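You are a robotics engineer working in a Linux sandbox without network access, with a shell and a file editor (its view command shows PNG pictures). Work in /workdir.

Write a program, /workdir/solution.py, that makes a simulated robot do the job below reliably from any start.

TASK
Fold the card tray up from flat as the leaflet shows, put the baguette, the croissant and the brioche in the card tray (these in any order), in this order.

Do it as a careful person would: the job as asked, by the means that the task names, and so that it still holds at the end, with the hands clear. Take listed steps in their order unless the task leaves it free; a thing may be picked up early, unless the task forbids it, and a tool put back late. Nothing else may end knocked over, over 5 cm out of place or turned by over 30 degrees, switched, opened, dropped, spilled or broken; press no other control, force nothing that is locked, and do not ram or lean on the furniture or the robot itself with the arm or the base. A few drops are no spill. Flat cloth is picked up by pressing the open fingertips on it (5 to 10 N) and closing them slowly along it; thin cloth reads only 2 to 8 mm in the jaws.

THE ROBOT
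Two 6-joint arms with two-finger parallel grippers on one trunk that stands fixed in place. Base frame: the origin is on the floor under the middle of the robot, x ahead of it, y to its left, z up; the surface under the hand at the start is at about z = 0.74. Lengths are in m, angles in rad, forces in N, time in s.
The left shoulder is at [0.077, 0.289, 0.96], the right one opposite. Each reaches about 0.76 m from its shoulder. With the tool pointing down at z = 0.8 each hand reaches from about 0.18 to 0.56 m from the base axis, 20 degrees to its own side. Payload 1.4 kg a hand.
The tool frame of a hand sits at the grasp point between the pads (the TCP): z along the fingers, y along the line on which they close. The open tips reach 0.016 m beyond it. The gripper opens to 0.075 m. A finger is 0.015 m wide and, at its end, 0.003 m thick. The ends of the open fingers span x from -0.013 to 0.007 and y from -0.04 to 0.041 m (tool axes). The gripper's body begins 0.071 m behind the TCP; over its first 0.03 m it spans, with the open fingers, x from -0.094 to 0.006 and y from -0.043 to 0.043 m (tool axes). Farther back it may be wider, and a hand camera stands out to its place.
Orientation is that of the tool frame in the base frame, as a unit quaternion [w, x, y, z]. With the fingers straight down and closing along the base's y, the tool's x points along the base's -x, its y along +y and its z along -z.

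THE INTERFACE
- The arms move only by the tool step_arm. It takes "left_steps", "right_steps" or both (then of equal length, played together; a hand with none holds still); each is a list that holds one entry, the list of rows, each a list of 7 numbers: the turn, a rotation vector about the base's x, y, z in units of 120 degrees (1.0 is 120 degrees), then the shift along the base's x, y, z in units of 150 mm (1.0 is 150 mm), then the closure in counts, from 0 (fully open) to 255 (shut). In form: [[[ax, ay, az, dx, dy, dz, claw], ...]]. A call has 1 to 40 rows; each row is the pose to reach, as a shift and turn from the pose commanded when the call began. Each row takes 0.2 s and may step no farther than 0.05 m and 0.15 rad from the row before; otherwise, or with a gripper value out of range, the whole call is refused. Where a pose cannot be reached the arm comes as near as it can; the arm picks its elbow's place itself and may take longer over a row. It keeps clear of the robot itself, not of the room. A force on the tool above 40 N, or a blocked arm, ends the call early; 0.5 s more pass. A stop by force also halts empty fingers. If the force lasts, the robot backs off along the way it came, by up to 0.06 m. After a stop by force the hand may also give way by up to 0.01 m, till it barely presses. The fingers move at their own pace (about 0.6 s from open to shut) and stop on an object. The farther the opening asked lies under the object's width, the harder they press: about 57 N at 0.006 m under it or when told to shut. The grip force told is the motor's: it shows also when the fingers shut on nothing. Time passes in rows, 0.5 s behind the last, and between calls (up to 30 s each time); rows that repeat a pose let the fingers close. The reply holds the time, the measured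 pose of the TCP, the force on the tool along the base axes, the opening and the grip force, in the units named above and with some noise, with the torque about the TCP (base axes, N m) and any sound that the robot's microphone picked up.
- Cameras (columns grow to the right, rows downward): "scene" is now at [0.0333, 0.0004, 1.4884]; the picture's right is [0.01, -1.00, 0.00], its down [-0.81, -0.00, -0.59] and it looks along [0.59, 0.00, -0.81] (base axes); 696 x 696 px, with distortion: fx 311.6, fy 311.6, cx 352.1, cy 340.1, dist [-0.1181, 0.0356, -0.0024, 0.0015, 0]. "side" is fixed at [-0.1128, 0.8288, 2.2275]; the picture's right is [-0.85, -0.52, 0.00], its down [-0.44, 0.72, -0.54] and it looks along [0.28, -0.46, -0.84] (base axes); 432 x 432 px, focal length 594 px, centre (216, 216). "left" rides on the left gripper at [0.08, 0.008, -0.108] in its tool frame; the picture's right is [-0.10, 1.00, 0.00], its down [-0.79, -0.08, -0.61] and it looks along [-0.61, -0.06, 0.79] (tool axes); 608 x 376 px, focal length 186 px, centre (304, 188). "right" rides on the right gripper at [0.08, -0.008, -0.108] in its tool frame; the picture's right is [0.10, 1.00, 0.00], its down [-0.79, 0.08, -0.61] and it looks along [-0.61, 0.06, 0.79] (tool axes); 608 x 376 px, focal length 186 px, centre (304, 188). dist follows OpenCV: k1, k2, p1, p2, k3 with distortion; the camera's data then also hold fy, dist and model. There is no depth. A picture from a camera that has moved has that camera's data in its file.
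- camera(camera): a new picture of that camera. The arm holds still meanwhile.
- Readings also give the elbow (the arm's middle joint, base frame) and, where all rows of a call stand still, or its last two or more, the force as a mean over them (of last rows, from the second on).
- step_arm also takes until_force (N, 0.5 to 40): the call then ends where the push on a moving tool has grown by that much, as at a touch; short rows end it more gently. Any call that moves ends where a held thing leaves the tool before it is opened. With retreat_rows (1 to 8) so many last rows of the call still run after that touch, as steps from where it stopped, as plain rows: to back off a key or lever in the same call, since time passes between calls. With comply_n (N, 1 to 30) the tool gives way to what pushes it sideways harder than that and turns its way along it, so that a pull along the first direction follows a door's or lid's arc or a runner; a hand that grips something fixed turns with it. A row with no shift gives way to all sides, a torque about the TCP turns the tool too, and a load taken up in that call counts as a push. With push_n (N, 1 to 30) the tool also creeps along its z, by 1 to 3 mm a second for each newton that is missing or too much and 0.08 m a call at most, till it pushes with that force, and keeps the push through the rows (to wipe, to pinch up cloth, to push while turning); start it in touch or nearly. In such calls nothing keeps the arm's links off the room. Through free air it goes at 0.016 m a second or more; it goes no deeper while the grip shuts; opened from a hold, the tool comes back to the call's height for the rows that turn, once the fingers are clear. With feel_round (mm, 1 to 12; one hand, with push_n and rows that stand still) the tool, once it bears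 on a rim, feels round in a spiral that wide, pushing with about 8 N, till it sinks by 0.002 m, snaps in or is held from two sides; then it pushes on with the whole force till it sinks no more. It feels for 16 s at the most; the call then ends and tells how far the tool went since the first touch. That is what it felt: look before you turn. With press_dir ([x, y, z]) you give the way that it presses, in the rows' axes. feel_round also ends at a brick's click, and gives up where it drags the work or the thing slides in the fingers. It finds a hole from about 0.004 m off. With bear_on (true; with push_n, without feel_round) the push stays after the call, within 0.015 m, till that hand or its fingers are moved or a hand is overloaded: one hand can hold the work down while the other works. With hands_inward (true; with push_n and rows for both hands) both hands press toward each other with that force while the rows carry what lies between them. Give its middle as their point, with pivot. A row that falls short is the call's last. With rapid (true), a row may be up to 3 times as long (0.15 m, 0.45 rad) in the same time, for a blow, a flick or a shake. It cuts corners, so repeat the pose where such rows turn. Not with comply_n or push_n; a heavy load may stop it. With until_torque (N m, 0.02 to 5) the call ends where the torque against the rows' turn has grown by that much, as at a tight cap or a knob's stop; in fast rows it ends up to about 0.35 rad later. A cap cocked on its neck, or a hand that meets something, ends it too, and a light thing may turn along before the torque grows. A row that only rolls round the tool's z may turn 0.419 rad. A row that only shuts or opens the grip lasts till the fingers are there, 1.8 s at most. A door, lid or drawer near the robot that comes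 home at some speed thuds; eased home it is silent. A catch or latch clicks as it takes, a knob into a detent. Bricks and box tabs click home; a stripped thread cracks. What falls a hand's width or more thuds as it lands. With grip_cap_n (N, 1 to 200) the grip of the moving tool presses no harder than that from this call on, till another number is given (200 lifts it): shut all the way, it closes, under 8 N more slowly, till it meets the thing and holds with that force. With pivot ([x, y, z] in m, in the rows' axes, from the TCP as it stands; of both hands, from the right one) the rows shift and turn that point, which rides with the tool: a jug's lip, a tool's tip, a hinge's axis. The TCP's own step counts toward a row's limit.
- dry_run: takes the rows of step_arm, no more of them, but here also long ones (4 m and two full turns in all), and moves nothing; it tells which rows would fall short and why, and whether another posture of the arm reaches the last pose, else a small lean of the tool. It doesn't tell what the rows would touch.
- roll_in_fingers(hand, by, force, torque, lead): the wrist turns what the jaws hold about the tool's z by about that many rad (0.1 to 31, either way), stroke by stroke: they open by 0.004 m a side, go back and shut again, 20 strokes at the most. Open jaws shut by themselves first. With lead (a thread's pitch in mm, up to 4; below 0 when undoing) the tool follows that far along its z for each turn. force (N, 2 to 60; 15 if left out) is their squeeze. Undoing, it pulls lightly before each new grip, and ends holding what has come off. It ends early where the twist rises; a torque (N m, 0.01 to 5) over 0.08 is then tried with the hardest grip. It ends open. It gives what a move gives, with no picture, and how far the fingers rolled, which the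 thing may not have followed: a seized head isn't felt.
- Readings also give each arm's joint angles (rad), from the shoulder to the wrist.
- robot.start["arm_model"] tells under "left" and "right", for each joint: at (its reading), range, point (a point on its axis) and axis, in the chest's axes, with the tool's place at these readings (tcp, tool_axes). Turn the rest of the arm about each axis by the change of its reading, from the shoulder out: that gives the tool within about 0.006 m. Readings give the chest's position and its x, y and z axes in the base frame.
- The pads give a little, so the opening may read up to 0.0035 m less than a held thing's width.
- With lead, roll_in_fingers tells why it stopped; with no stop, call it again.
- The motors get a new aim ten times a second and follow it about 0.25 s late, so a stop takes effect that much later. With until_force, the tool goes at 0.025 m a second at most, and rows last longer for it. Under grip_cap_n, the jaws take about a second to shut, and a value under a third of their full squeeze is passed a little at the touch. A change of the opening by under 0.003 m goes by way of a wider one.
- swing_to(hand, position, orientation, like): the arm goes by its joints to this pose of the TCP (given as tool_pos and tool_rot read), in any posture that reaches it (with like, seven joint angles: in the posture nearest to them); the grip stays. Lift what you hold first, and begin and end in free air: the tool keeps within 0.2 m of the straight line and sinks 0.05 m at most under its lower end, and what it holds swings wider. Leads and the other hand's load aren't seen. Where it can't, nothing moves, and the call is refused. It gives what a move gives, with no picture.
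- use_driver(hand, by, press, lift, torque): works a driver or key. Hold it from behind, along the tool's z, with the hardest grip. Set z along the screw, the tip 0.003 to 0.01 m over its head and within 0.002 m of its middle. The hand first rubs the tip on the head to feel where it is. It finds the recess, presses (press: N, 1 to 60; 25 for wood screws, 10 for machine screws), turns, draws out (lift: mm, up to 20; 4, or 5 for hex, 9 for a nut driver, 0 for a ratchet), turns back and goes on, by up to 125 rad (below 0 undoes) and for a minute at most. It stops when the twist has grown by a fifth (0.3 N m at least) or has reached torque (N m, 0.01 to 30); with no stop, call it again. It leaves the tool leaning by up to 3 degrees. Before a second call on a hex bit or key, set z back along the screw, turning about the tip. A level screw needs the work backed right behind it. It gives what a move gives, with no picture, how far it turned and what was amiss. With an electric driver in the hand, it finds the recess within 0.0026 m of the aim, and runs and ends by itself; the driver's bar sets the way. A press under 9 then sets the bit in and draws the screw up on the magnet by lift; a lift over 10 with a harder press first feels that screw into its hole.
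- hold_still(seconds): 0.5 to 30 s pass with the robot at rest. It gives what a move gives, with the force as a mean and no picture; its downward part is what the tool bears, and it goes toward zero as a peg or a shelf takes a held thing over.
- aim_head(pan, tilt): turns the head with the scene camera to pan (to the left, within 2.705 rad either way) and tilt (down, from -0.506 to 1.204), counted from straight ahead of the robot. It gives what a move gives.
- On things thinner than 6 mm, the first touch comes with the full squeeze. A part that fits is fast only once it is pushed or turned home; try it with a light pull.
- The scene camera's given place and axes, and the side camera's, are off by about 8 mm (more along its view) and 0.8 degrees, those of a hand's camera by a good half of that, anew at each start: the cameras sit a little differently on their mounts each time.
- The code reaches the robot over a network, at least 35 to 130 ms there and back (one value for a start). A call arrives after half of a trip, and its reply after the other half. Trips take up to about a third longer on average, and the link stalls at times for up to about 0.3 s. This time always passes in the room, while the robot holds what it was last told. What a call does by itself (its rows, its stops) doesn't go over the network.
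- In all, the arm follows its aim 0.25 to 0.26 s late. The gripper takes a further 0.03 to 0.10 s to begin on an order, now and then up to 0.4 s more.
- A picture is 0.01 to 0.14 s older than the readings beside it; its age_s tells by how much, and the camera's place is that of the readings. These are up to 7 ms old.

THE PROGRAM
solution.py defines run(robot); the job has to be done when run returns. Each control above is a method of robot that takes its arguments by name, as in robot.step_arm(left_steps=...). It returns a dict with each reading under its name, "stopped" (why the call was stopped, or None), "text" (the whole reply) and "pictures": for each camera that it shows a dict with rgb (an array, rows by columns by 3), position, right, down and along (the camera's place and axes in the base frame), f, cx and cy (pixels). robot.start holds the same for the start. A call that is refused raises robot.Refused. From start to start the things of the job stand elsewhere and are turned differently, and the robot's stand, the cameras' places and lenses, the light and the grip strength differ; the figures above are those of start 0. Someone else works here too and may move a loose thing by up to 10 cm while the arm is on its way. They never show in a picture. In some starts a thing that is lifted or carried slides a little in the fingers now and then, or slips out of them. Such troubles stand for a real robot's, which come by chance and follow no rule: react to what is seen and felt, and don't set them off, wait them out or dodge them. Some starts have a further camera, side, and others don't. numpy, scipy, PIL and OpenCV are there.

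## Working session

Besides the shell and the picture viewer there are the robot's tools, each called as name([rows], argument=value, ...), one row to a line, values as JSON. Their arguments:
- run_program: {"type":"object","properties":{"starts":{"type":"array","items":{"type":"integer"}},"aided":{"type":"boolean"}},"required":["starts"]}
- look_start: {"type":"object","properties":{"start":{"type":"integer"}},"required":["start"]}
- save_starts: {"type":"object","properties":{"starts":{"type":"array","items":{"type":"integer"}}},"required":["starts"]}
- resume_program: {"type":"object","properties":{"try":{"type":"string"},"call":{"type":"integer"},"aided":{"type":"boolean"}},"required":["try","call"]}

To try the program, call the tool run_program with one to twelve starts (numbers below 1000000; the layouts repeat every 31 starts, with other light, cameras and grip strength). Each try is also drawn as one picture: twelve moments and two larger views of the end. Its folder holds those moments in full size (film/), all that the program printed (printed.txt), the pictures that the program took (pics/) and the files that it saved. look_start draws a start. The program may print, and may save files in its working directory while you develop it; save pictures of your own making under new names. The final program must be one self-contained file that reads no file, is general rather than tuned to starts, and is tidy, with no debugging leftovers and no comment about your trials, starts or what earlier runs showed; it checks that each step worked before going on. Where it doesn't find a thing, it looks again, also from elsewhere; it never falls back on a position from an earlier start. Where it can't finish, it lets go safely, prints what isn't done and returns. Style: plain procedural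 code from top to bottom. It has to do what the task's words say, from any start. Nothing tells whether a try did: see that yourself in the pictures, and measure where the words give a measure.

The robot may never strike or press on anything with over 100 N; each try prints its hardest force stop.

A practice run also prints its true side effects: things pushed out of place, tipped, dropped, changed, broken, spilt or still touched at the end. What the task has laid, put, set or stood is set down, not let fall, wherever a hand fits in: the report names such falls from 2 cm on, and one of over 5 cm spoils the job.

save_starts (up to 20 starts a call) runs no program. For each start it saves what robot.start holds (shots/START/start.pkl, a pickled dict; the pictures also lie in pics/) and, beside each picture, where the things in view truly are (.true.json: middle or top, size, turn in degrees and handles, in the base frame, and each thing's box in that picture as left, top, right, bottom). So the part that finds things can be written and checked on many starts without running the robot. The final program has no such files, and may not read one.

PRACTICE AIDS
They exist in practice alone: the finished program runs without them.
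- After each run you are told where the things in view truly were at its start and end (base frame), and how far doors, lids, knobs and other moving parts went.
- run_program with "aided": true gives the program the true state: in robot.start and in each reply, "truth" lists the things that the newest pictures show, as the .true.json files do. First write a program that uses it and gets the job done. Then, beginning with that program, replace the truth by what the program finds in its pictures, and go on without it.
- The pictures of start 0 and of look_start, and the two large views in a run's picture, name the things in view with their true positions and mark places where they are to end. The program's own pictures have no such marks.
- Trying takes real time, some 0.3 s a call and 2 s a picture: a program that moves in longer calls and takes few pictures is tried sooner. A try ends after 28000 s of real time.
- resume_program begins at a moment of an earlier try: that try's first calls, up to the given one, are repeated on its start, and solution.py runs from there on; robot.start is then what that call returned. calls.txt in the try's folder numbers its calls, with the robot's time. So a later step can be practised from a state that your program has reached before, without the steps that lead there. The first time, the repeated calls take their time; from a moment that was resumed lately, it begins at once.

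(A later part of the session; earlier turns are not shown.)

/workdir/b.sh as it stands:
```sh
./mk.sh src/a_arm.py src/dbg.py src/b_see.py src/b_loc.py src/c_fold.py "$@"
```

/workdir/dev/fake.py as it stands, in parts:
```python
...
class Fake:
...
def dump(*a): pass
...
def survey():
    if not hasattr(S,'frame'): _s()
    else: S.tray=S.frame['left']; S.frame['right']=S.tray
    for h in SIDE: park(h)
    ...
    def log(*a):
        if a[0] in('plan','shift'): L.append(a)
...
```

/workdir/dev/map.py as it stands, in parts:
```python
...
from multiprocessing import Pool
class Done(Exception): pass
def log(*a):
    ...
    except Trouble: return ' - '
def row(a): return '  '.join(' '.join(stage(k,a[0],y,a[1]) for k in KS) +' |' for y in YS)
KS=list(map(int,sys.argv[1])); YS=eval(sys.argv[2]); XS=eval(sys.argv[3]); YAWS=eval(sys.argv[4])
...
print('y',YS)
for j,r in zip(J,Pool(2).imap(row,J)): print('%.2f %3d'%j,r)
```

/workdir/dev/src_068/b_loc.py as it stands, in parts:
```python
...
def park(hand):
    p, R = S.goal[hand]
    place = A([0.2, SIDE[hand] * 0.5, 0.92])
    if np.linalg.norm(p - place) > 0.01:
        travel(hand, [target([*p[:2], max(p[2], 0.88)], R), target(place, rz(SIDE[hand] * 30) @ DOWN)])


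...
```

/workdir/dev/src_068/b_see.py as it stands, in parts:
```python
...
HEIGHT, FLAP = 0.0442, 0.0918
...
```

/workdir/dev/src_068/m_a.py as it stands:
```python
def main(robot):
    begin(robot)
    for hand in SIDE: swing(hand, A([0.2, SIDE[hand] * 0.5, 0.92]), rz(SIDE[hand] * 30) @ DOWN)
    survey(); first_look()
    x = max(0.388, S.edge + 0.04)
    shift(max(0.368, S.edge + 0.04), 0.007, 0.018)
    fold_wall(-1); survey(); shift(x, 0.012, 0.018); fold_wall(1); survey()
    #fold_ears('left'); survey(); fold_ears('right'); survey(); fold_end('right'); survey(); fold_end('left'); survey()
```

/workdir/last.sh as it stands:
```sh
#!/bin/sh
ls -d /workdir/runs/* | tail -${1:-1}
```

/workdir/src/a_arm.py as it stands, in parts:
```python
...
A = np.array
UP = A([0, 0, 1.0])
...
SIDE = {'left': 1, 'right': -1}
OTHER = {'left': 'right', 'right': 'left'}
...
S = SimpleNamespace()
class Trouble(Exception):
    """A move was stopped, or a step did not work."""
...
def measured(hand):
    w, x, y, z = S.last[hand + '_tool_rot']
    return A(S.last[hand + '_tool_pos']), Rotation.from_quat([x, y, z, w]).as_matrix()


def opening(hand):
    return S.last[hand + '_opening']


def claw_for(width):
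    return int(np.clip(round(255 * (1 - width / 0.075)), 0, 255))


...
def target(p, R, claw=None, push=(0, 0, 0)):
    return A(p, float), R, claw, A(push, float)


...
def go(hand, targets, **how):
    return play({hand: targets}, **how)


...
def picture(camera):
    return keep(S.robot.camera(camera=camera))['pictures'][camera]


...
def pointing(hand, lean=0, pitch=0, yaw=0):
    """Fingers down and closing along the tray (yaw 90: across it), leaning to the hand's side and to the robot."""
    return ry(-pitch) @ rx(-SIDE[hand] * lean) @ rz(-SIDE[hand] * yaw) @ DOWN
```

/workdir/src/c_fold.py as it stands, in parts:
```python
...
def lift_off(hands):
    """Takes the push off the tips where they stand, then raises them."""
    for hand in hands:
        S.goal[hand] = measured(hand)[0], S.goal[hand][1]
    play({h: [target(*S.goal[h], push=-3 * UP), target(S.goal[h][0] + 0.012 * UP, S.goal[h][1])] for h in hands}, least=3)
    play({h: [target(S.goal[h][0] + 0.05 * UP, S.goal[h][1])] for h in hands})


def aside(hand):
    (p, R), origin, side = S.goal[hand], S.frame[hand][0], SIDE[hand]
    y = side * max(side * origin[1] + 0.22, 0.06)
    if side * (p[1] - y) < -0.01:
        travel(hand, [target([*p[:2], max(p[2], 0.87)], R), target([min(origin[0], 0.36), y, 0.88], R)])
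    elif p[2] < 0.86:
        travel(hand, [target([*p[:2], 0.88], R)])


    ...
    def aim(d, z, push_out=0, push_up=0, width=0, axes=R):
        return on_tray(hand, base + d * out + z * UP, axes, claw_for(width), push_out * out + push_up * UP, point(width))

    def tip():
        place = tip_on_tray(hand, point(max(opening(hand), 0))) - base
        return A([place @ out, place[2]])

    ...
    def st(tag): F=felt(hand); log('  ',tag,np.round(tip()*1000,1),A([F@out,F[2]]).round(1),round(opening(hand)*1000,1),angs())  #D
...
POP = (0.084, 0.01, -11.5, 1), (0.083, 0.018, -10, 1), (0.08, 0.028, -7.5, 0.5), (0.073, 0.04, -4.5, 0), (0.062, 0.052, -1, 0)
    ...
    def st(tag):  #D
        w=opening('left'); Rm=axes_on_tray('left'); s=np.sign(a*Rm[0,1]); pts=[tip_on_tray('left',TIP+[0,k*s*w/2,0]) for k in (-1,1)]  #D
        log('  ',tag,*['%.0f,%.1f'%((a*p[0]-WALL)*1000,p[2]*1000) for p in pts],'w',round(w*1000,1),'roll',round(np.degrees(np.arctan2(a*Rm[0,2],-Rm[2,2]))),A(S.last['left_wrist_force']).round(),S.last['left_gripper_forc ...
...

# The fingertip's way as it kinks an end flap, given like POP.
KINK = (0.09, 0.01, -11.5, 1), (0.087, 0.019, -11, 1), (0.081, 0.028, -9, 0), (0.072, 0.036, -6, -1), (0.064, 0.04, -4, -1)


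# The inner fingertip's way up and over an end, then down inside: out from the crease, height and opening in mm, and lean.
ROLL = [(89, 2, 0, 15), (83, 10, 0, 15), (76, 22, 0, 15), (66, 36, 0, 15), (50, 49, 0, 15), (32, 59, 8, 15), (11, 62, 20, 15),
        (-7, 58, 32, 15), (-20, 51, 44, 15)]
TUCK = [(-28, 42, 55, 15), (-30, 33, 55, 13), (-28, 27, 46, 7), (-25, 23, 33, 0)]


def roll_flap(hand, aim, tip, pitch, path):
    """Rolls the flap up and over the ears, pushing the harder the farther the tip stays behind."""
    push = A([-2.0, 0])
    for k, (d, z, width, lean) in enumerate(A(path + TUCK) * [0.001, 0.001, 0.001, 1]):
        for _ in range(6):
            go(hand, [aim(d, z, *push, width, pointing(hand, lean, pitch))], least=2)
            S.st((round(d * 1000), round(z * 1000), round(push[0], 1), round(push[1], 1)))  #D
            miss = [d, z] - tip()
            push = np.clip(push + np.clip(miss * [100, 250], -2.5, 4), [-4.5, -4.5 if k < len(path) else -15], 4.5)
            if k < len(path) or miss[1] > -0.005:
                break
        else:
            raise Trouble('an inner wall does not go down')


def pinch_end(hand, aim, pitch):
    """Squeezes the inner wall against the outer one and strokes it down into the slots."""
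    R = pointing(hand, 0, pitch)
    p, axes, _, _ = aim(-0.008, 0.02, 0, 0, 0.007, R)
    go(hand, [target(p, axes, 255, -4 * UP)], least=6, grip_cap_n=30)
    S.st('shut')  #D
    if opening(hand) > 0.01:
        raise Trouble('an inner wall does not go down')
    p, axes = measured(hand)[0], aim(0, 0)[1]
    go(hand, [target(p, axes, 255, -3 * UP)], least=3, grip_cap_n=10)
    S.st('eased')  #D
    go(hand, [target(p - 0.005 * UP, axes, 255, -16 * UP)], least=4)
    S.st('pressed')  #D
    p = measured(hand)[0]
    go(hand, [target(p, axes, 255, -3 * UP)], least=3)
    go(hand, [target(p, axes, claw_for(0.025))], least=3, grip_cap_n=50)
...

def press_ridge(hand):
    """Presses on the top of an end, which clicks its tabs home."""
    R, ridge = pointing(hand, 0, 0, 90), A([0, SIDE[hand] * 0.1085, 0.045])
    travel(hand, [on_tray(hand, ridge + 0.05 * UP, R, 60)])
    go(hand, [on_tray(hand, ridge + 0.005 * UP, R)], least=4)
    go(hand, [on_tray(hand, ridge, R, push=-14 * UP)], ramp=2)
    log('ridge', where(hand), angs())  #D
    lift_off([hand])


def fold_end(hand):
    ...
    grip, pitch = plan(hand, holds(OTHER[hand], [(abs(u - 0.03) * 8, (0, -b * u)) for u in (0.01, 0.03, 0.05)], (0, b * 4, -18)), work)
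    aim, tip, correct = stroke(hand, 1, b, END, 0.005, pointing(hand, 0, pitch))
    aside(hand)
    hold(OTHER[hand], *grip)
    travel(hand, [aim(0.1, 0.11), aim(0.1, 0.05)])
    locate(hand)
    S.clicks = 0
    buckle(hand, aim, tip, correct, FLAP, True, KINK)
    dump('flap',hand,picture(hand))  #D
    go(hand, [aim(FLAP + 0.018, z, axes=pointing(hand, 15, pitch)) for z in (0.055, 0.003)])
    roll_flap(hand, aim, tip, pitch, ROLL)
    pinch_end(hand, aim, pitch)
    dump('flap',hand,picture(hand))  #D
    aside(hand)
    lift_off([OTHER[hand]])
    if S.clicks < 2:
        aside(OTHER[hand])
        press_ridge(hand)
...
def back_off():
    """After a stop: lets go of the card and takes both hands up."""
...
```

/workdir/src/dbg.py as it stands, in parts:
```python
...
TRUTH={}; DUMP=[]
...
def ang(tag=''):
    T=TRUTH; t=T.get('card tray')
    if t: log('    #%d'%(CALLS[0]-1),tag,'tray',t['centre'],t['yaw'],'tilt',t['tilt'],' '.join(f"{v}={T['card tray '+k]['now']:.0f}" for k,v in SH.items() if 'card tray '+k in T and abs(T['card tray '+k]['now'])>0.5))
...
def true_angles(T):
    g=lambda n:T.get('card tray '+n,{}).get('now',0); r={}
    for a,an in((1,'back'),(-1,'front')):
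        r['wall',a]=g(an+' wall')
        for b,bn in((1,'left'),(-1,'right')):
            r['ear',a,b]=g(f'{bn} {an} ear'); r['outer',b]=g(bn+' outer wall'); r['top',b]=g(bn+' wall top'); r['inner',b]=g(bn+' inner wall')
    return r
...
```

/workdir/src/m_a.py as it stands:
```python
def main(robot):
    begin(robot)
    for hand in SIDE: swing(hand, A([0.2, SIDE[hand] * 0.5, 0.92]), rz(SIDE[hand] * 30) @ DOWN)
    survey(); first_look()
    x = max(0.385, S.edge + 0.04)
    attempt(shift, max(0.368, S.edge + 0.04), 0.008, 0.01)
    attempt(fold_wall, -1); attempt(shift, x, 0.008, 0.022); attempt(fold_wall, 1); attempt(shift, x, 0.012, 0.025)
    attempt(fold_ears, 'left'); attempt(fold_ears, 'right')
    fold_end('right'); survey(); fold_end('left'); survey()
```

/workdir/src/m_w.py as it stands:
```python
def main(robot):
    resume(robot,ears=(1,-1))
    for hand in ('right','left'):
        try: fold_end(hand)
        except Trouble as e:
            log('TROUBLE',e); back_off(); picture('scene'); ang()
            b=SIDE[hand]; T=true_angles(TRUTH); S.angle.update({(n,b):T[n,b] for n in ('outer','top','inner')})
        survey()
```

```bash
cd /workdir; python3 - <<'EOF'
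p='src/c_fold.py'; s=open(p).read()
a=s.index("# The fingertip's way as it kinks"); b=s.index("def press_ridge")
s=s[:a]+'''# The fingertip's way as it kinks an end flap, given like POP.
KINK = (0.09, 0.01, -11.5, 1), (0.087, 0.019, -10.5, 1), (0.082, 0.028, -7.5, 0), (0.075, 0.035, -4, 0)

# The inner fingertip's way up and over an end: out from the crease, height and opening in mm.
ROLL = A([(89, 2, 0), (83, 10, 0), (76, 22, 0), (66, 35, 0), (50, 47, 0), (32, 56, 8), (11, 58, 20), (-7, 56, 32), (-19, 51, 44)])


def roll_flap(hand, aim, tip, pitch, lower):
    """Rolls the flap up and over the ears, and pushes its inner wall down; whether that went down.

    Where it rests on the ears, the finger works it to and fro until it drops.
    """
    R = pointing(hand, 15, pitch)
    go(hand, [aim(FLAP + 0.018, z, axes=R) for z in (0.06, 0.003)])
    for d, z, width in ROLL / 1000:  #D
        go(hand, [aim(d, min(z, 0.06 - lower), -1, 0, width, R)], least=2); S.st((round(d*1000),round(z*1000)))  #D
    for d, out, down in ((-25, -1, 2), (-20, 2, 4), (-30, -2, 5), (-19, 3, 6), (-33, -2, 8), (-18, 4, 9), (-30, -2, 12), (-20, 4, 12)):
        go(hand, [aim(d / 1000, 0.039, out, -down, 0.052, R)], least=4)
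        S.st((d, out, down))  #D
        if tip()[1] < 0.041:
            break
    else:
        return False
    down = 2.5
    for d, z, width, lean in ((-0.024, 0.031, 0.05, 12), (-0.022, 0.025, 0.034, 3)):
        for _ in range(4):
            go(hand, [aim(d, z, 0, -down, width, pointing(hand, lean, pitch))], least=3)
            S.st((round(z * 1000), round(down, 1)))  #D
            down = max(down + min(300 * (tip()[1] - z), 3), 2)
            if tip()[1] < z + 0.004:
                break
    return tip()[1] < 0.032


def pinch_end(hand, aim):
    """Squeezes the inner wall against the outer one and strokes it down; whether both were in the jaws."""
    p, R, _, _ = aim(-0.008, 0.02, 0, 0, 0.007)
    go(hand, [target(p, R, 255, -4 * UP)], least=6, grip_cap_n=30)
    S.st('shut')  #D
    doubled = 0.0047 < opening(hand) < 0.01
    if doubled:
        p = measured(hand)[0]
        go(hand, [target(p, R, 255, -3 * UP)], least=3, grip_cap_n=10)
        go(hand, [target(p - 0.003 * UP, R, 255, -14 * UP)], least=4)
        S.st('pressed')  #D
    p = measured(hand)[0]
    go(hand, [target(p, R, 255, -3 * UP)], least=3)
    go(hand, [target(p, R, claw_for(opening(hand) + 0.02))], least=3, grip_cap_n=50)
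    go(hand, [aim(-0.017, 0.09, width=0.027)])
    S.st('up')  #D
    return doubled


'''+s[b:]
a=s.index("    dump('flap',hand,picture(hand))  #D\n    go(hand, [aim(FLAP + 0.018"); b=s.index("    aside(hand)\n    lift_off([OTHER[hand]])\n    if S.clicks < 2:")
s=s[:a]+'''    for lower in (0, 0.004, 0.007, 0):
        if roll_flap(hand, aim, tip, pitch, lower) and pinch_end(hand, aim):
            break
        go(hand, [aim(tip()[0], 0.1, width=opening(hand)), aim(FLAP + 0.018, 0.1)])
        S.st('again')  #D
    else:
        raise Trouble('an end does not roll over')
'''+s[b:]
open(p,'w').write(s)
EOF
sed -i 's/def row(a)/def line(a)/; s/imap(row,J)/imap(line,J)/; s/^class Done/def passes(*a): return True\nclass Done/' dev/map.py
./b.sh src/m_a.py; python3 dev/map.py 45 "(0.11,0.14,0.17,0.2)" "(0.385,0.405)" "(0,)" && python3 dev/fake.py 20; ./b.sh src/m_w.py
```

```text
y (0.11, 0.14, 0.17, 0.2)
0.39   0 -0.2 -0.2 |  -0.2 -0.2 |  -0.5 -0.2 |  -0.5 -0.2 |
0.41   0 -0.2 -0.2 |  -0.2 -0.2 |  -0.5 -0.2 |  -0.7 -0.3 |
20 TROUBLE an end does not roll over
edge 0.20 [0.38 0.11] [1.11, 0.79, 1.11, -0.15, 0.22, 0.3, 0.21] 163 317
```

```bash
cd /workdir; python3 - <<'EOF'
p='src/m_a.py'; s=open(p).read()
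s=s.replace("    fold_end('right'); survey(); fold_end('left'); survey()\n","""    for hand in ('right','left'):
        try: fold_end(hand)
        except Trouble as e:
            log('TROUBLE',e); back_off(); park('left'); park('right'); picture('scene'); ang()
            b=SIDE[hand]; T=true_angles(TRUTH); k=b*(1 if TRUTH['card tray']['yaw']<0 else -1); S.angle.update({(n,b):T[n,k] for n in ('outer','top','inner')})
        survey()
""")
open(p,'w').write(s)
EOF
sed -i 's/^def raise_wall.*/def raise_wall(*a): return True\ndef pinch_end(*a): S.clicks=2; return True/' dev/fake.py
./b.sh src/m_a.py; python3 dev/fake.py 20
```

```text
20 edge 0.20 [0.38 0.11] [1.11, 0.79, 1.11, -0.15, 0.22, 0.3, 0.21, 0.21] 168 334
```

run_program(starts=[1,2,7,11,24], aided=true)

```text
start 1: the program ran to its end; ended at 665 s after 423 calls; force stops 0; side effects: none; picture: runs/074_start1/film.png
truly, at the start (base frame, m): card tray middle [0.413, 0.098, 0.741], turned -84.0 degrees; baguette middle [0.496, -0.276, 0.77], turned -59.0 degrees; card tray inside top [0.417, 0.098, 0.742], turned -84.0 degrees; croissant middle [0.587, -0.426, 0.771], turned -59.0 degrees; brioche middle [0.515, -0.365, 0.78], turned -59.0 degrees; card tray front wall middle [0.303, 0.086, 0.741], turned to 0.0 degrees (shut 90.0, open 0.0); card tray right front ear middle [0.32, -0.061, 0.741], turned to 0.0 degrees (shut 90.0, open 0.0); card tray right outer wall middle [0.427, -0.035, 0.741], turned to 0.0 degrees (shut 90.0, open 0.0); card tray right wall top middle [0.43, -0.059, 0.741], turned to 0.0 degrees (shut 90.0, open 0.0); card tray right inner wall middle [0.432, -0.083, 0.741], turned to 0.0 degrees (shut 90.0, open 0.0); card tray left front ear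 middle [0.289, 0.233, 0.741], turned to 0.0 degrees (shut 90.0, open 0.0); card tray left outer wall middle [0.4, 0.23, 0.741], turned to 0.0 degrees (shut 90.0, open 0.0); card tray left wall top middle [0.397, 0.254, 0.741], turned to 0.0 degrees (shut 90.0, open 0.0); card tray back wall middle [0.523, 0.109, 0.741], turned to 0.0 degrees (shut 90.0, open 0.0); card tray right back ear middle [0.537, -0.038, 0.741], turned to 0.0 degrees (shut 90.0, open 0.0); card tray left inner wall middle [0.394, 0.278, 0.741], turned to 0.0 degrees (shut 90.0, open 0.0)
truly, at the end (base frame, m): card tray middle [0.388, 0.107, 0.741], turned -92.0 degrees; baguette middle [0.496, -0.276, 0.77], turned -59.0 degrees; card tray inside top [0.392, 0.106, 0.742], turned -92.0 degrees; croissant middle [0.587, -0.426, 0.771], turned -59.0 degrees; brioche middle [0.515, -0.365, 0.78], turned -59.0 degrees; card tray left inner wall middle [0.392, 0.243, 0.801], turned to 25.4 degrees (shut 90.0, open 0.0); card tray left front ear middle [0.339, 0.221, 0.766], turned to 83.7 degrees (shut 90.0, open 0.0); card tray left wall top middle [0.392, 0.246, 0.778], turned to 22.8 degrees (shut 90.0, open 0.0); card tray left outer wall middle [0.391, 0.231, 0.758], turned to 50.9 degrees (shut 90.0, open 0.0); card tray left back ear middle [0.444, 0.218, 0.767], turned to 84.0 degrees (shut 90.0, open 0.0); wooden bread board middle [0.542, -0.351, 0.746], turned -59.0 degrees; card tray front wall middle [0.297, 0.109, 0.763], turned to 82.8 degrees (shut 90.0, open 0.0)
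truly, parts that move: card tray front wall turns from 90 (shut) to 0 (open) degrees: 0 at the start, 0 to 144.8 on the way, 82.8 at the end; card tray right front ear turns from 90 (shut) to 0 (open) degrees: 0 at the start, -16.7 to 155.7 on the way, 78.8 at the end; card tray right outer wall turns from 90 (shut) to 0 (open) degrees: 0 at the start, -0.1 to 8.6 on the way, 0.4 at the end; card tray right wall top turns from 90 (shut) to 0 (open) degrees: 0 at the start, -0.1 to 16.3 on the way, 1.6 at the end; card tray right inner wall turns from 90 (shut) to 0 (open) degrees: 0 at the start, -0.7 to 13.9 on the way, -0.6 at the end; card tray left front ear turns from 90 (shut) to 0 (open) degrees: 0 at the start, -6.2 to 164 on the way, 83.7 at the end; card tray left outer wall turns from 90 (shut) to 0 (open) degrees: 0 at the start, -3.5 to 92.1 on the way, 50.9 at the end; card tray left wall top turns from 90 (shut) to 0 (open) degrees: 0 at the start, -3.8 to 104 on the way, 22.8 at the end

start 2: the program ran to its end; ended at 631 s after 407 calls; force stops 0; side effects: none; picture: runs/074_start2/film.png
truly, at the start (base frame, m): card tray middle [0.482, 0.202, 0.741], turned 85.0 degrees; baguette middle [0.509, -0.163, 0.77], turned -121.0 degrees; card tray inside top [0.478, 0.202, 0.742], turned 85.0 degrees; croissant middle [0.418, -0.313, 0.771], turned -121.0 degrees; brioche middle [0.439, -0.221, 0.78], turned -121.0 degrees; card tray left back ear middle [0.36, 0.065, 0.741], turned to 0.0 degrees (shut 90.0, open 0.0); card tray back wall middle [0.372, 0.212, 0.741], turned to 0.0 degrees (shut 90.0, open 0.0); card tray left wall top middle [0.467, 0.045, 0.741], turned to 0.0 degrees (shut 90.0, open 0.0); card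 tray left outer wall middle [0.47, 0.07, 0.741], turned to 0.0 degrees (shut 90.0, open 0.0); card tray left inner wall middle [0.465, 0.021, 0.741], turned to 0.0 degrees (shut 90.0, open 0.0); wooden bread board middle [0.463, -0.238, 0.746], turned -121.0 degrees; card tray right back ear middle [0.387, 0.359, 0.741], turned to 0.0 degrees (shut 90.0, open 0.0); card tray left front ear middle [0.577, 0.045, 0.741], turned to 0.0 degrees (shut 90.0, open 0.0); card tray right outer wall middle [0.494, 0.334, 0.741], turned to 0.0 degrees (shut 90.0, open 0.0); card tray front wall middle [0.592, 0.192, 0.741], turned to 0.0 degrees (shut 90.0, open 0.0)
truly, at the end (base frame, m): card tray middle [0.391, 0.165, 0.741], turned 88.0 degrees; baguette middle [0.509, -0.163, 0.77], turned -121.0 degrees; card tray inside top [0.387, 0.165, 0.742], turned 88.0 degrees; croissant middle [0.418, -0.313, 0.771], turned -121.0 degrees; brioche middle [0.439, -0.221, 0.78], turned -121.0 degrees; card tray right back ear middle [0.342, 0.281, 0.769], turned to 82.5 degrees (shut 90.0, open 0.0); card tray right inner wall middle [0.397, 0.318, 0.77], turned to 4.1 degrees (shut 90.0, open 0.0); card tray right wall top middle [0.397, 0.32, 0.746], turned to 87.0 degrees (shut 90.0, open 0.0); card tray right outer wall middle [0.397, 0.298, 0.742], turned to 3.4 degrees (shut 90.0, open 0.0); card tray right front ear middle [0.449, 0.276, 0.768], turned to 83.2 degrees (shut 90.0, open 0.0); card tray back wall middle [0.298, 0.169, 0.763], turned to 79.1 degrees (shut 90.0, open 0.0); wooden bread board middle [0.463, -0.238, 0.746], turned -121.0 degrees
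truly, parts that move: card tray left back ear turns from 90 (shut) to 0 (open) degrees: 0 at the start, -9.7 to 158.4 on the way, 74.2 at the end; card tray back wall turns from 90 (shut) to 0 (open) degrees: 0 at the start, 0 to 142 on the way, 79.1 at the end; card tray left wall top turns from 90 (shut) to 0 (open) degrees: 0 at the start, -0.8 to 2.3 on the way, -0.6 at the end; card tray left outer wall turns from 90 (shut) to 0 (open) degrees: 0 at the start, 0 to 0.9 on the way, 0.7 at the end; card tray left inner wall turns from 90 (shut) to 0 (open) degrees: 0 at the start, -0.9 to 2.4 on the way, -0.7 at the end; card tray right back ear turns from 90 (shut) to 0 (open) degrees: 0 at the start, -1 to 162.1 on the way, 82.5 at the end; card tray left front ear turns from 90 (shut) to 0 (open) degrees: 0 at the start, -14.1 to 161.6 on the way, 81.9 at the end; card tray right outer wall turns from 90 (shut) to 0 (open) degrees: 0 at the start, -3.2 to 14.2 on the way, 3.4 at the end

start 7: the program ran to its end; ended at 138 s after 105 calls; force stops 0; side effects: none; picture: runs/074_start7/film.png
truly, at the start (base frame, m): card tray middle [0.507, 0.244, 0.741], turned -63.0 degrees; baguette middle [0.555, -0.245, 0.77], turned 167.0 degrees; card tray inside top [0.511, 0.246, 0.742], turned -63.0 degrees; croissant middle [0.384, -0.204, 0.771], turned 167.0 degrees; brioche middle [0.478, -0.196, 0.78], turned 167.0 degrees; wooden bread board middle [0.469, -0.224, 0.746], turned 167.0 degrees; card tray front wall middle [0.409, 0.194, 0.741], turned to 0.0 degrees (shut 90.0, open 0.0); card tray left front ear middle [0.343, 0.327, 0.741], turned to 0.0 degrees (shut 90.0, open 0.0); card tray right front ear middle [0.477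, 0.063, 0.741], turned to 0.0 degrees (shut 90.0, open 0.0); card tray left outer wall middle [0.448, 0.363, 0.741], turned to 0.0 degrees (shut 90.0, open 0.0); card tray left wall top middle [0.437, 0.385, 0.741], turned to 0.0 degrees (shut 90.0, open 0.0); card tray left inner wall middle [0.426, 0.406, 0.741], turned to 0.0 degrees (shut 90.0, open 0.0); card tray right outer wall middle [0.567, 0.126, 0.741], turned to 0.0 degrees (shut 90.0, open 0.0); card tray right wall top middle [0.578, 0.104, 0.741], turned to 0.0 degrees (shut 90.0, open 0.0); card tray right inner wall middle [0.589, 0.083, 0.741], turned to 0.0 degrees (shut 90.0, open 0.0); card tray back wall middle [0.606, 0.294, 0.741], turned to 0.0 degrees (shut 90.0, open 0.0)
truly, at the end (base frame, m): card tray middle [0.365, 0.149, 0.741], turned -89.0 degrees; baguette middle [0.555, -0.245, 0.77], turned 167.0 degrees; card tray inside top [0.369, 0.149, 0.742], turned -89.0 degrees; croissant middle [0.384, -0.204, 0.771], turned 167.0 degrees; brioche middle [0.478, -0.196, 0.78], turned 167.0 degrees; card tray right outer wall middle [0.367, 0.016, 0.741], turned to 0.1 degrees (shut 90.0, open 0.0); card tray right wall top middle [0.368, -0.008, 0.741], turned to 0.5 degrees (shut 90.0, open 0.0); card tray left front ear middle [0.253, 0.295, 0.741], turned to -0.0 degrees (shut 90.0, open 0.0); card tray right inner wall middle [0.368, -0.032, 0.741], turned to -0.0 degrees (shut 90.0, open 0.0); card tray right back ear middle [0.476, 0.003, 0.741], turned to 0.1 degrees (shut 90.0, open 0.0); card tray left inner wall middle [0.361, 0.33, 0.741], turned to -0.0 degrees (shut 90.0, open 0.0); card tray left wall top middle [0.362, 0.306, 0.741], turned to 0.5 degrees (shut 90.0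, open 0.0); card tray left outer wall middle [0.362, 0.282, 0.741], turned to 0.0 degrees (shut 90.0, open 0.0); card tray back wall middle [0.475, 0.151, 0.741], turned to 0.0 degrees (shut 90.0, open 0.0); card tray right front ear middle [0.258, -0.001, 0.741], turned to 0.0 degrees (shut 90.0, open 0.0); card tray front wall middle [0.254, 0.147, 0.741], turned to 0.0 degrees (shut 90.0, open 0.0)
truly, parts that move: card tray front wall turns from 90 (shut) to 0 (open) degrees: 0 at the start, 0 to 0.1 on the way, 0 at the end; card tray left front ear turns from 90 (shut) to 0 (open) degrees: 0 at the start, 0 to 0 on the way, -0 at the end; card tray right front ear turns from 90 (shut) to 0 (open) degrees: 0 at the start, 0 to 0 on the way, 0 at the end; card tray left outer wall turns from 90 (shut) to 0 (open) degrees: 0 at the start, -0.1 to 0 on the way, 0 at the end; card tray left wall top turns from 90 (shut) to 0 (open) degrees: 0 at the start, 0 to 0.5 on the way, 0.5 at the end; card tray left inner wall turns from 90 (shut) to 0 (open) degrees: 0 at the start, 0 to 0 on the way, -0 at the end; card tray right outer wall turns from 90 (shut) to 0 (open) degrees: 0 at the start, -0.1 to 0.1 on the way, 0.1 at the end; card tray right wall top turns from 90 (shut) to 0 (open) degrees: 0 at the start, 0 to 0.5 on the way, 0.5 at the end
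TROUBLE a pose is out of reach

start 11: the program ran to its end; ended at 661 s after 418 calls; force stops 0; side effects: none; picture: runs/074_start11/film.png
truly, at the start (base frame, m): card tray middle [0.407, 0.211, 0.741], turned -115.0 degrees; baguette middle [0.299, -0.279, 0.77], turned 28.0 degrees; card tray inside top [0.411, 0.209, 0.742], turned -115.0 degrees; croissant middle [0.454, -0.196, 0.771], turned 28.0 degrees; brioche middle [0.389, -0.264, 0.78], turned 28.0 degrees; card tray right outer wall middle [0.35, 0.091, 0.741], turned to 0.0 degrees (shut 90.0, open 0.0); card tray right front ear middle [0.245, 0.124, 0.741], turned to 0.0 degrees (shut 90.0, open 0.0); card tray right wall top middle [0.34, 0.069, 0.741], turned to 0.0 degrees (shut 90.0, open 0.0); card tray right inner wall middle [0.33, 0.047, 0.741], turned to 0.0 degrees (shut 90.0, open 0.0); wooden bread board middle [0.377, -0.237, 0.746], turned 28.0 degrees; card tray front wall middle [0.307, 0.258, 0.741], turned to 0.0 degrees (shut 90.0, open 0.0); card tray right back ear middle [0.442, 0.03, 0.741], turned to 0.0 degrees (shut 90.0, open 0.0); card tray back wall middle [0.507, 0.163, 0.741], turned to 0.0 degrees (shut 90.0, open 0.0); card tray left outer wall middle [0.464, 0.331, 0.741], turned to 0.0 degrees (shut 90.0, open 0.0); card tray left front ear middle [0.372, 0.391, 0.741], turned to 0.0 degrees (shut 90.0, open 0.0); card tray left wall top middle [0.475, 0.353, 0.741], turned to 0.0 degrees (shut 90.0, open 0.0)
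truly, at the end (base frame, m): card tray middle [0.39, 0.128, 0.741], turned -93.0 degrees; baguette middle [0.299, -0.279, 0.77], turned 28.0 degrees; card tray inside top [0.394, 0.127, 0.742], turned -93.0 degrees; croissant middle [0.454, -0.196, 0.771], turned 28.0 degrees; brioche middle [0.389, -0.264, 0.78], turned 28.0 degrees; card tray left front ear middle [0.333, 0.267, 0.768], turned to 47.3 degrees (shut 90.0, open 0.0); card tray left inner wall middle [0.401, 0.309, 0.741], turned to -0.6 degrees (shut 90.0, open 0.0); card tray left wall top middle [0.399, 0.285, 0.741], turned to 0.7 degrees (shut 90.0, open 0.0); card tray left outer wall middle [0.398, 0.26, 0.741], turned to 0.0 degrees (shut 90.0, open 0.0); wooden bread board middle [0.377, -0.237, 0.746], turned 28.0 degrees; card tray left back ear middle [0.447, 0.237, 0.764], turned to 83.4 degrees (shut 90.0, open 0.0); card tray front wall middle [0.297, 0.133, 0.763], turned to 76.7 degrees (shut 90.0, open 0.0)
truly, parts that move: card tray right outer wall turns from 90 (shut) to 0 (open) degrees: 0 at the start, -0.1 to 90.6 on the way, 47.9 at the end; card tray right front ear turns from 90 (shut) to 0 (open) degrees: 0 at the start, -21.3 to 153.2 on the way, 78.4 at the end; card tray right wall top turns from 90 (shut) to 0 (open) degrees: 0 at the start, 0 to 54.9 on the way, 27.9 at the end; card tray right inner wall turns from 90 (shut) to 0 (open) degrees: 0 at the start, 0 to 133.4 on the way, 68.4 at the end; card tray front wall turns from 90 (shut) to 0 (open) degrees: 0 at the start, 0 to 146.3 on the way, 76.7 at the end; card tray right back ear turns from 90 (shut) to 0 (open) degrees: 0 at the start, -17.9 to 165.5 on the way, 84.7 at the end; card tray back wall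 turns from 90 (shut) to 0 (open) degrees: 0 at the start, 0 to 145.2 on the way, 86 at the end; card tray left outer wall turns from 90 (shut) to 0 (open) degrees: 0 at the start, -5.8 to 8.9 on the way, 0 at the end

start 24: the program ran to its end; ended at 359 s after 208 calls; force stops 0; side effects: none; picture: runs/074_start24/film.png
truly, at the start (base frame, m): card tray middle [0.517, 0.196, 0.741], turned 70.0 degrees; baguette middle [0.467, -0.244, 0.77], turned -19.0 degrees; card tray inside top [0.513, 0.198, 0.742], turned 70.0 degrees; croissant middle [0.632, -0.301, 0.771], turned -19.0 degrees; brioche middle [0.538, -0.3, 0.78], turned -19.0 degrees; card tray left back ear middle [0.363, 0.095, 0.741], turned to 0.0 degrees (shut 90.0, open 0.0); card tray left wall top middle [0.462, 0.049, 0.741], turned to 0.0 degrees (shut 90.0, open 0.0); card tray left inner wall middle [0.454, 0.026, 0.741], turned to 0.0 degrees (shut 90.0, open 0.0); card tray left outer wall middle [0.471, 0.072, 0.741], turned to 0.0 degrees (shut 90.0, open 0.0); card tray back wall middle [0.413, 0.235, 0.741], turned to 0.0 degrees (shut 90.0, open 0.0); card tray left front ear middle [0.568, 0.02, 0.741], turned to 0.0 degrees (shut 90.0, open 0.0); card tray right back ear middle [0.466, 0.373, 0.741], turned to 0.0 degrees (shut 90.0, open 0.0); card tray front wall middle [0.621, 0.158, 0.741], turned to 0.0 degrees (shut 90.0, open 0.0); card tray right outer wall middle [0.563, 0.321, 0.741], turned to 0.0 degrees (shut 90.0, open 0.0); wooden bread board middle [0.55, -0.273, 0.746], turned -19.0 degrees; card tray right wall top middle [0.572, 0.344, 0.741], turned to 0.0 degrees (shut 90.0, open 0.0)
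truly, at the end (base frame, m): card tray middle [0.393, 0.11, 0.741], turned 84.0 degrees; baguette middle [0.467, -0.244, 0.77], turned -19.0 degrees; card tray inside top [0.389, 0.11, 0.742], turned 84.0 degrees; croissant middle [0.632, -0.301, 0.771], turned -19.0 degrees; brioche middle [0.538, -0.3, 0.78], turned -19.0 degrees; card tray right back ear middle [0.352, 0.225, 0.767], turned to 87.1 degrees (shut 90.0, open 0.0); card tray right inner wall middle [0.411, 0.29, 0.741], turned to 0.5 degrees (shut 90.0, open 0.0); card tray right wall top middle [0.409, 0.266, 0.741], turned to 0.2 degrees (shut 90.0, open 0.0); card tray right outer wall middle [0.406, 0.242, 0.741], turned to 0.0 degrees (shut 90.0, open 0.0); card tray right front ear middle [0.455, 0.216, 0.765], turned to 84.5 degrees (shut 90.0, open 0.0); card tray back wall middle [0.301, 0.12, 0.763], turned to 81.4 degrees (shut 90.0, open 0.0)
truly, parts that move: card tray left back ear turns from 90 (shut) to 0 (open) degrees: 0 at the start, -12.4 to 0 on the way, -1 at the end; card tray left wall top turns from 90 (shut) to 0 (open) degrees: 0 at the start, -0.1 to 0.3 on the way, 0.3 at the end; card tray left inner wall turns from 90 (shut) to 0 (open) degrees: 0 at the start, 0 to 0.1 on the way, 0 at the end; card tray left outer wall turns from 90 (shut) to 0 (open) degrees: 0 at the start, -0.1 to 1.1 on the way, 0.5 at the end; card tray back wall turns from 90 (shut) to 0 (open) degrees: 0 at the start, 0 to 143.4 on the way, 81.4 at the end; card tray left front ear turns from 90 (shut) to 0 (open) degrees: 0 at the start, -19.8 to 1.2 on the way, -8 at the end; card tray right back ear turns from 90 (shut) to 0 (open) degrees: 0 at the start, -3 to 170.7 on the way, 87.1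 at the end; card tray front wall turns from 90 (shut) to 0 (open) degrees: 0 at the start, 0 to 145.6 on the way, 84.6 at the end
TROUBLE the two hands cannot both reach the tray
```

```bash
cd /workdir; for r in $(./last.sh 5); do echo "== $r"; grep "TROUBLE\|NOTE\|CLICKS\|plan: " $r/log.txt | cut -c1-130; grep "tray \[" $r/log.txt | tail -1; done
```

```text
== /workdir/runs/074_start1
TROUBLE an end does not roll over
  NOTE stopped in row 3 (left hand): the held thing left the tool; the commanded pose is now the measured one
TROUBLE an end does not roll over
    #399  tray [0.388, 0.107, 0.741] -92.0 tilt 0 F=83 B=82 RFe=79 RBe=84 LFe=84 LBe=84 Rt=2 Ri=-1 Lo=51 Lt=23 Li=25
== /workdir/runs/074_start11
CLICKS 0
TROUBLE the tabs of an end have not clicked home
TROUBLE an end does not roll over
    #396  tray [0.39, 0.128, 0.741] -93.0 tilt 0 F=77 B=86 RFe=78 RBe=85 LFe=47 LBe=83 Ro=48 Rt=28 Ri=68 Lt=1 Li=-1
== /workdir/runs/074_start2
TROUBLE an end does not roll over
TROUBLE an end does not roll over
    #385  tray [0.391, 0.165, 0.741] 88.0 tilt 0 F=80 B=79 RFe=83 RBe=82 LFe=82 LBe=74 Ro=3 Rt=87 Ri=4 Lo=1 Lt=-1 Li=-1
== /workdir/runs/074_start24
TROUBLE fold_ears the two hands cannot both reach the tray
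TROUBLE fold_ears the two hands cannot both reach the tray
TROUBLE fold_ears the two hands cannot both reach the tray
TROUBLE the two hands cannot both reach the tray
    #189  tray [0.393, 0.11, 0.741] 84.0 tilt 0 F=85 B=81 RFe=84 RBe=87 LFe=-8 LBe=-1
== /workdir/runs/074_start7
  NOTE right hand out of reach, approached as far as the arm can: row 31 (row 31: the arm would meet the robot's body; short by 0.
TROUBLE shift a pose is out of reach
  NOTE left hand out of reach, approached as far as the arm can: row 2 (row 2: the arm would meet the robot's body; short by 0.005
TROUBLE fold_wall a pose is out of reach
  NOTE left hand out of reach, approached as far as the arm can: row 2 (row 2: the arm would meet the robot's body; short by 0.006
TROUBLE fold_wall a pose is out of reach
  NOTE left hand out of reach, approached as far as the arm can: row 2 (row 2: the arm would meet the robot's body; short by 0.005
TROUBLE fold_wall a pose is out of reach
TROUBLE a pose is out of reach
    #75  tray [0.365, 0.15, 0.741] -89.0 tilt 0 
```

```bash
cd /workdir && ls && wc -l src/*.py && cat b.sh lg.sh last.sh
```

```text
__pycache__
b.sh
dev
last.sh
lg.sh
mk.sh
pics
runs
shots
solution.py
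src
start0
v
  357 src/a_arm.py
  151 src/b_loc.py
  167 src/b_see.py
   69 src/b_tmp.py
  471 src/c_fold.py
   43 src/dbg.py
   14 src/m_a.py
   19 src/m_r.py
    8 src/m_w.py
 1299 total
./mk.sh src/a_arm.py src/dbg.py src/b_see.py src/b_loc.py src/c_fold.py "$@"
#!/bin/sh
# lg.sh N [from-pattern] [more patterns to drop]
for r in $(/workdir/last.sh ${1:-1}); do echo "== $r"; sed -n "/${2:-.}/,\$p" $r/log.txt | grep -v "^   fit\|^  locate\|^calib\|^bias\|^shift\|^plan\|^survey${3}" | sed 's/np.float64//g; s/  */ /g' | uniq | cut -c1-140; done
#!/bin/sh
ls -d /workdir/runs/* | tail -${1:-1}
```

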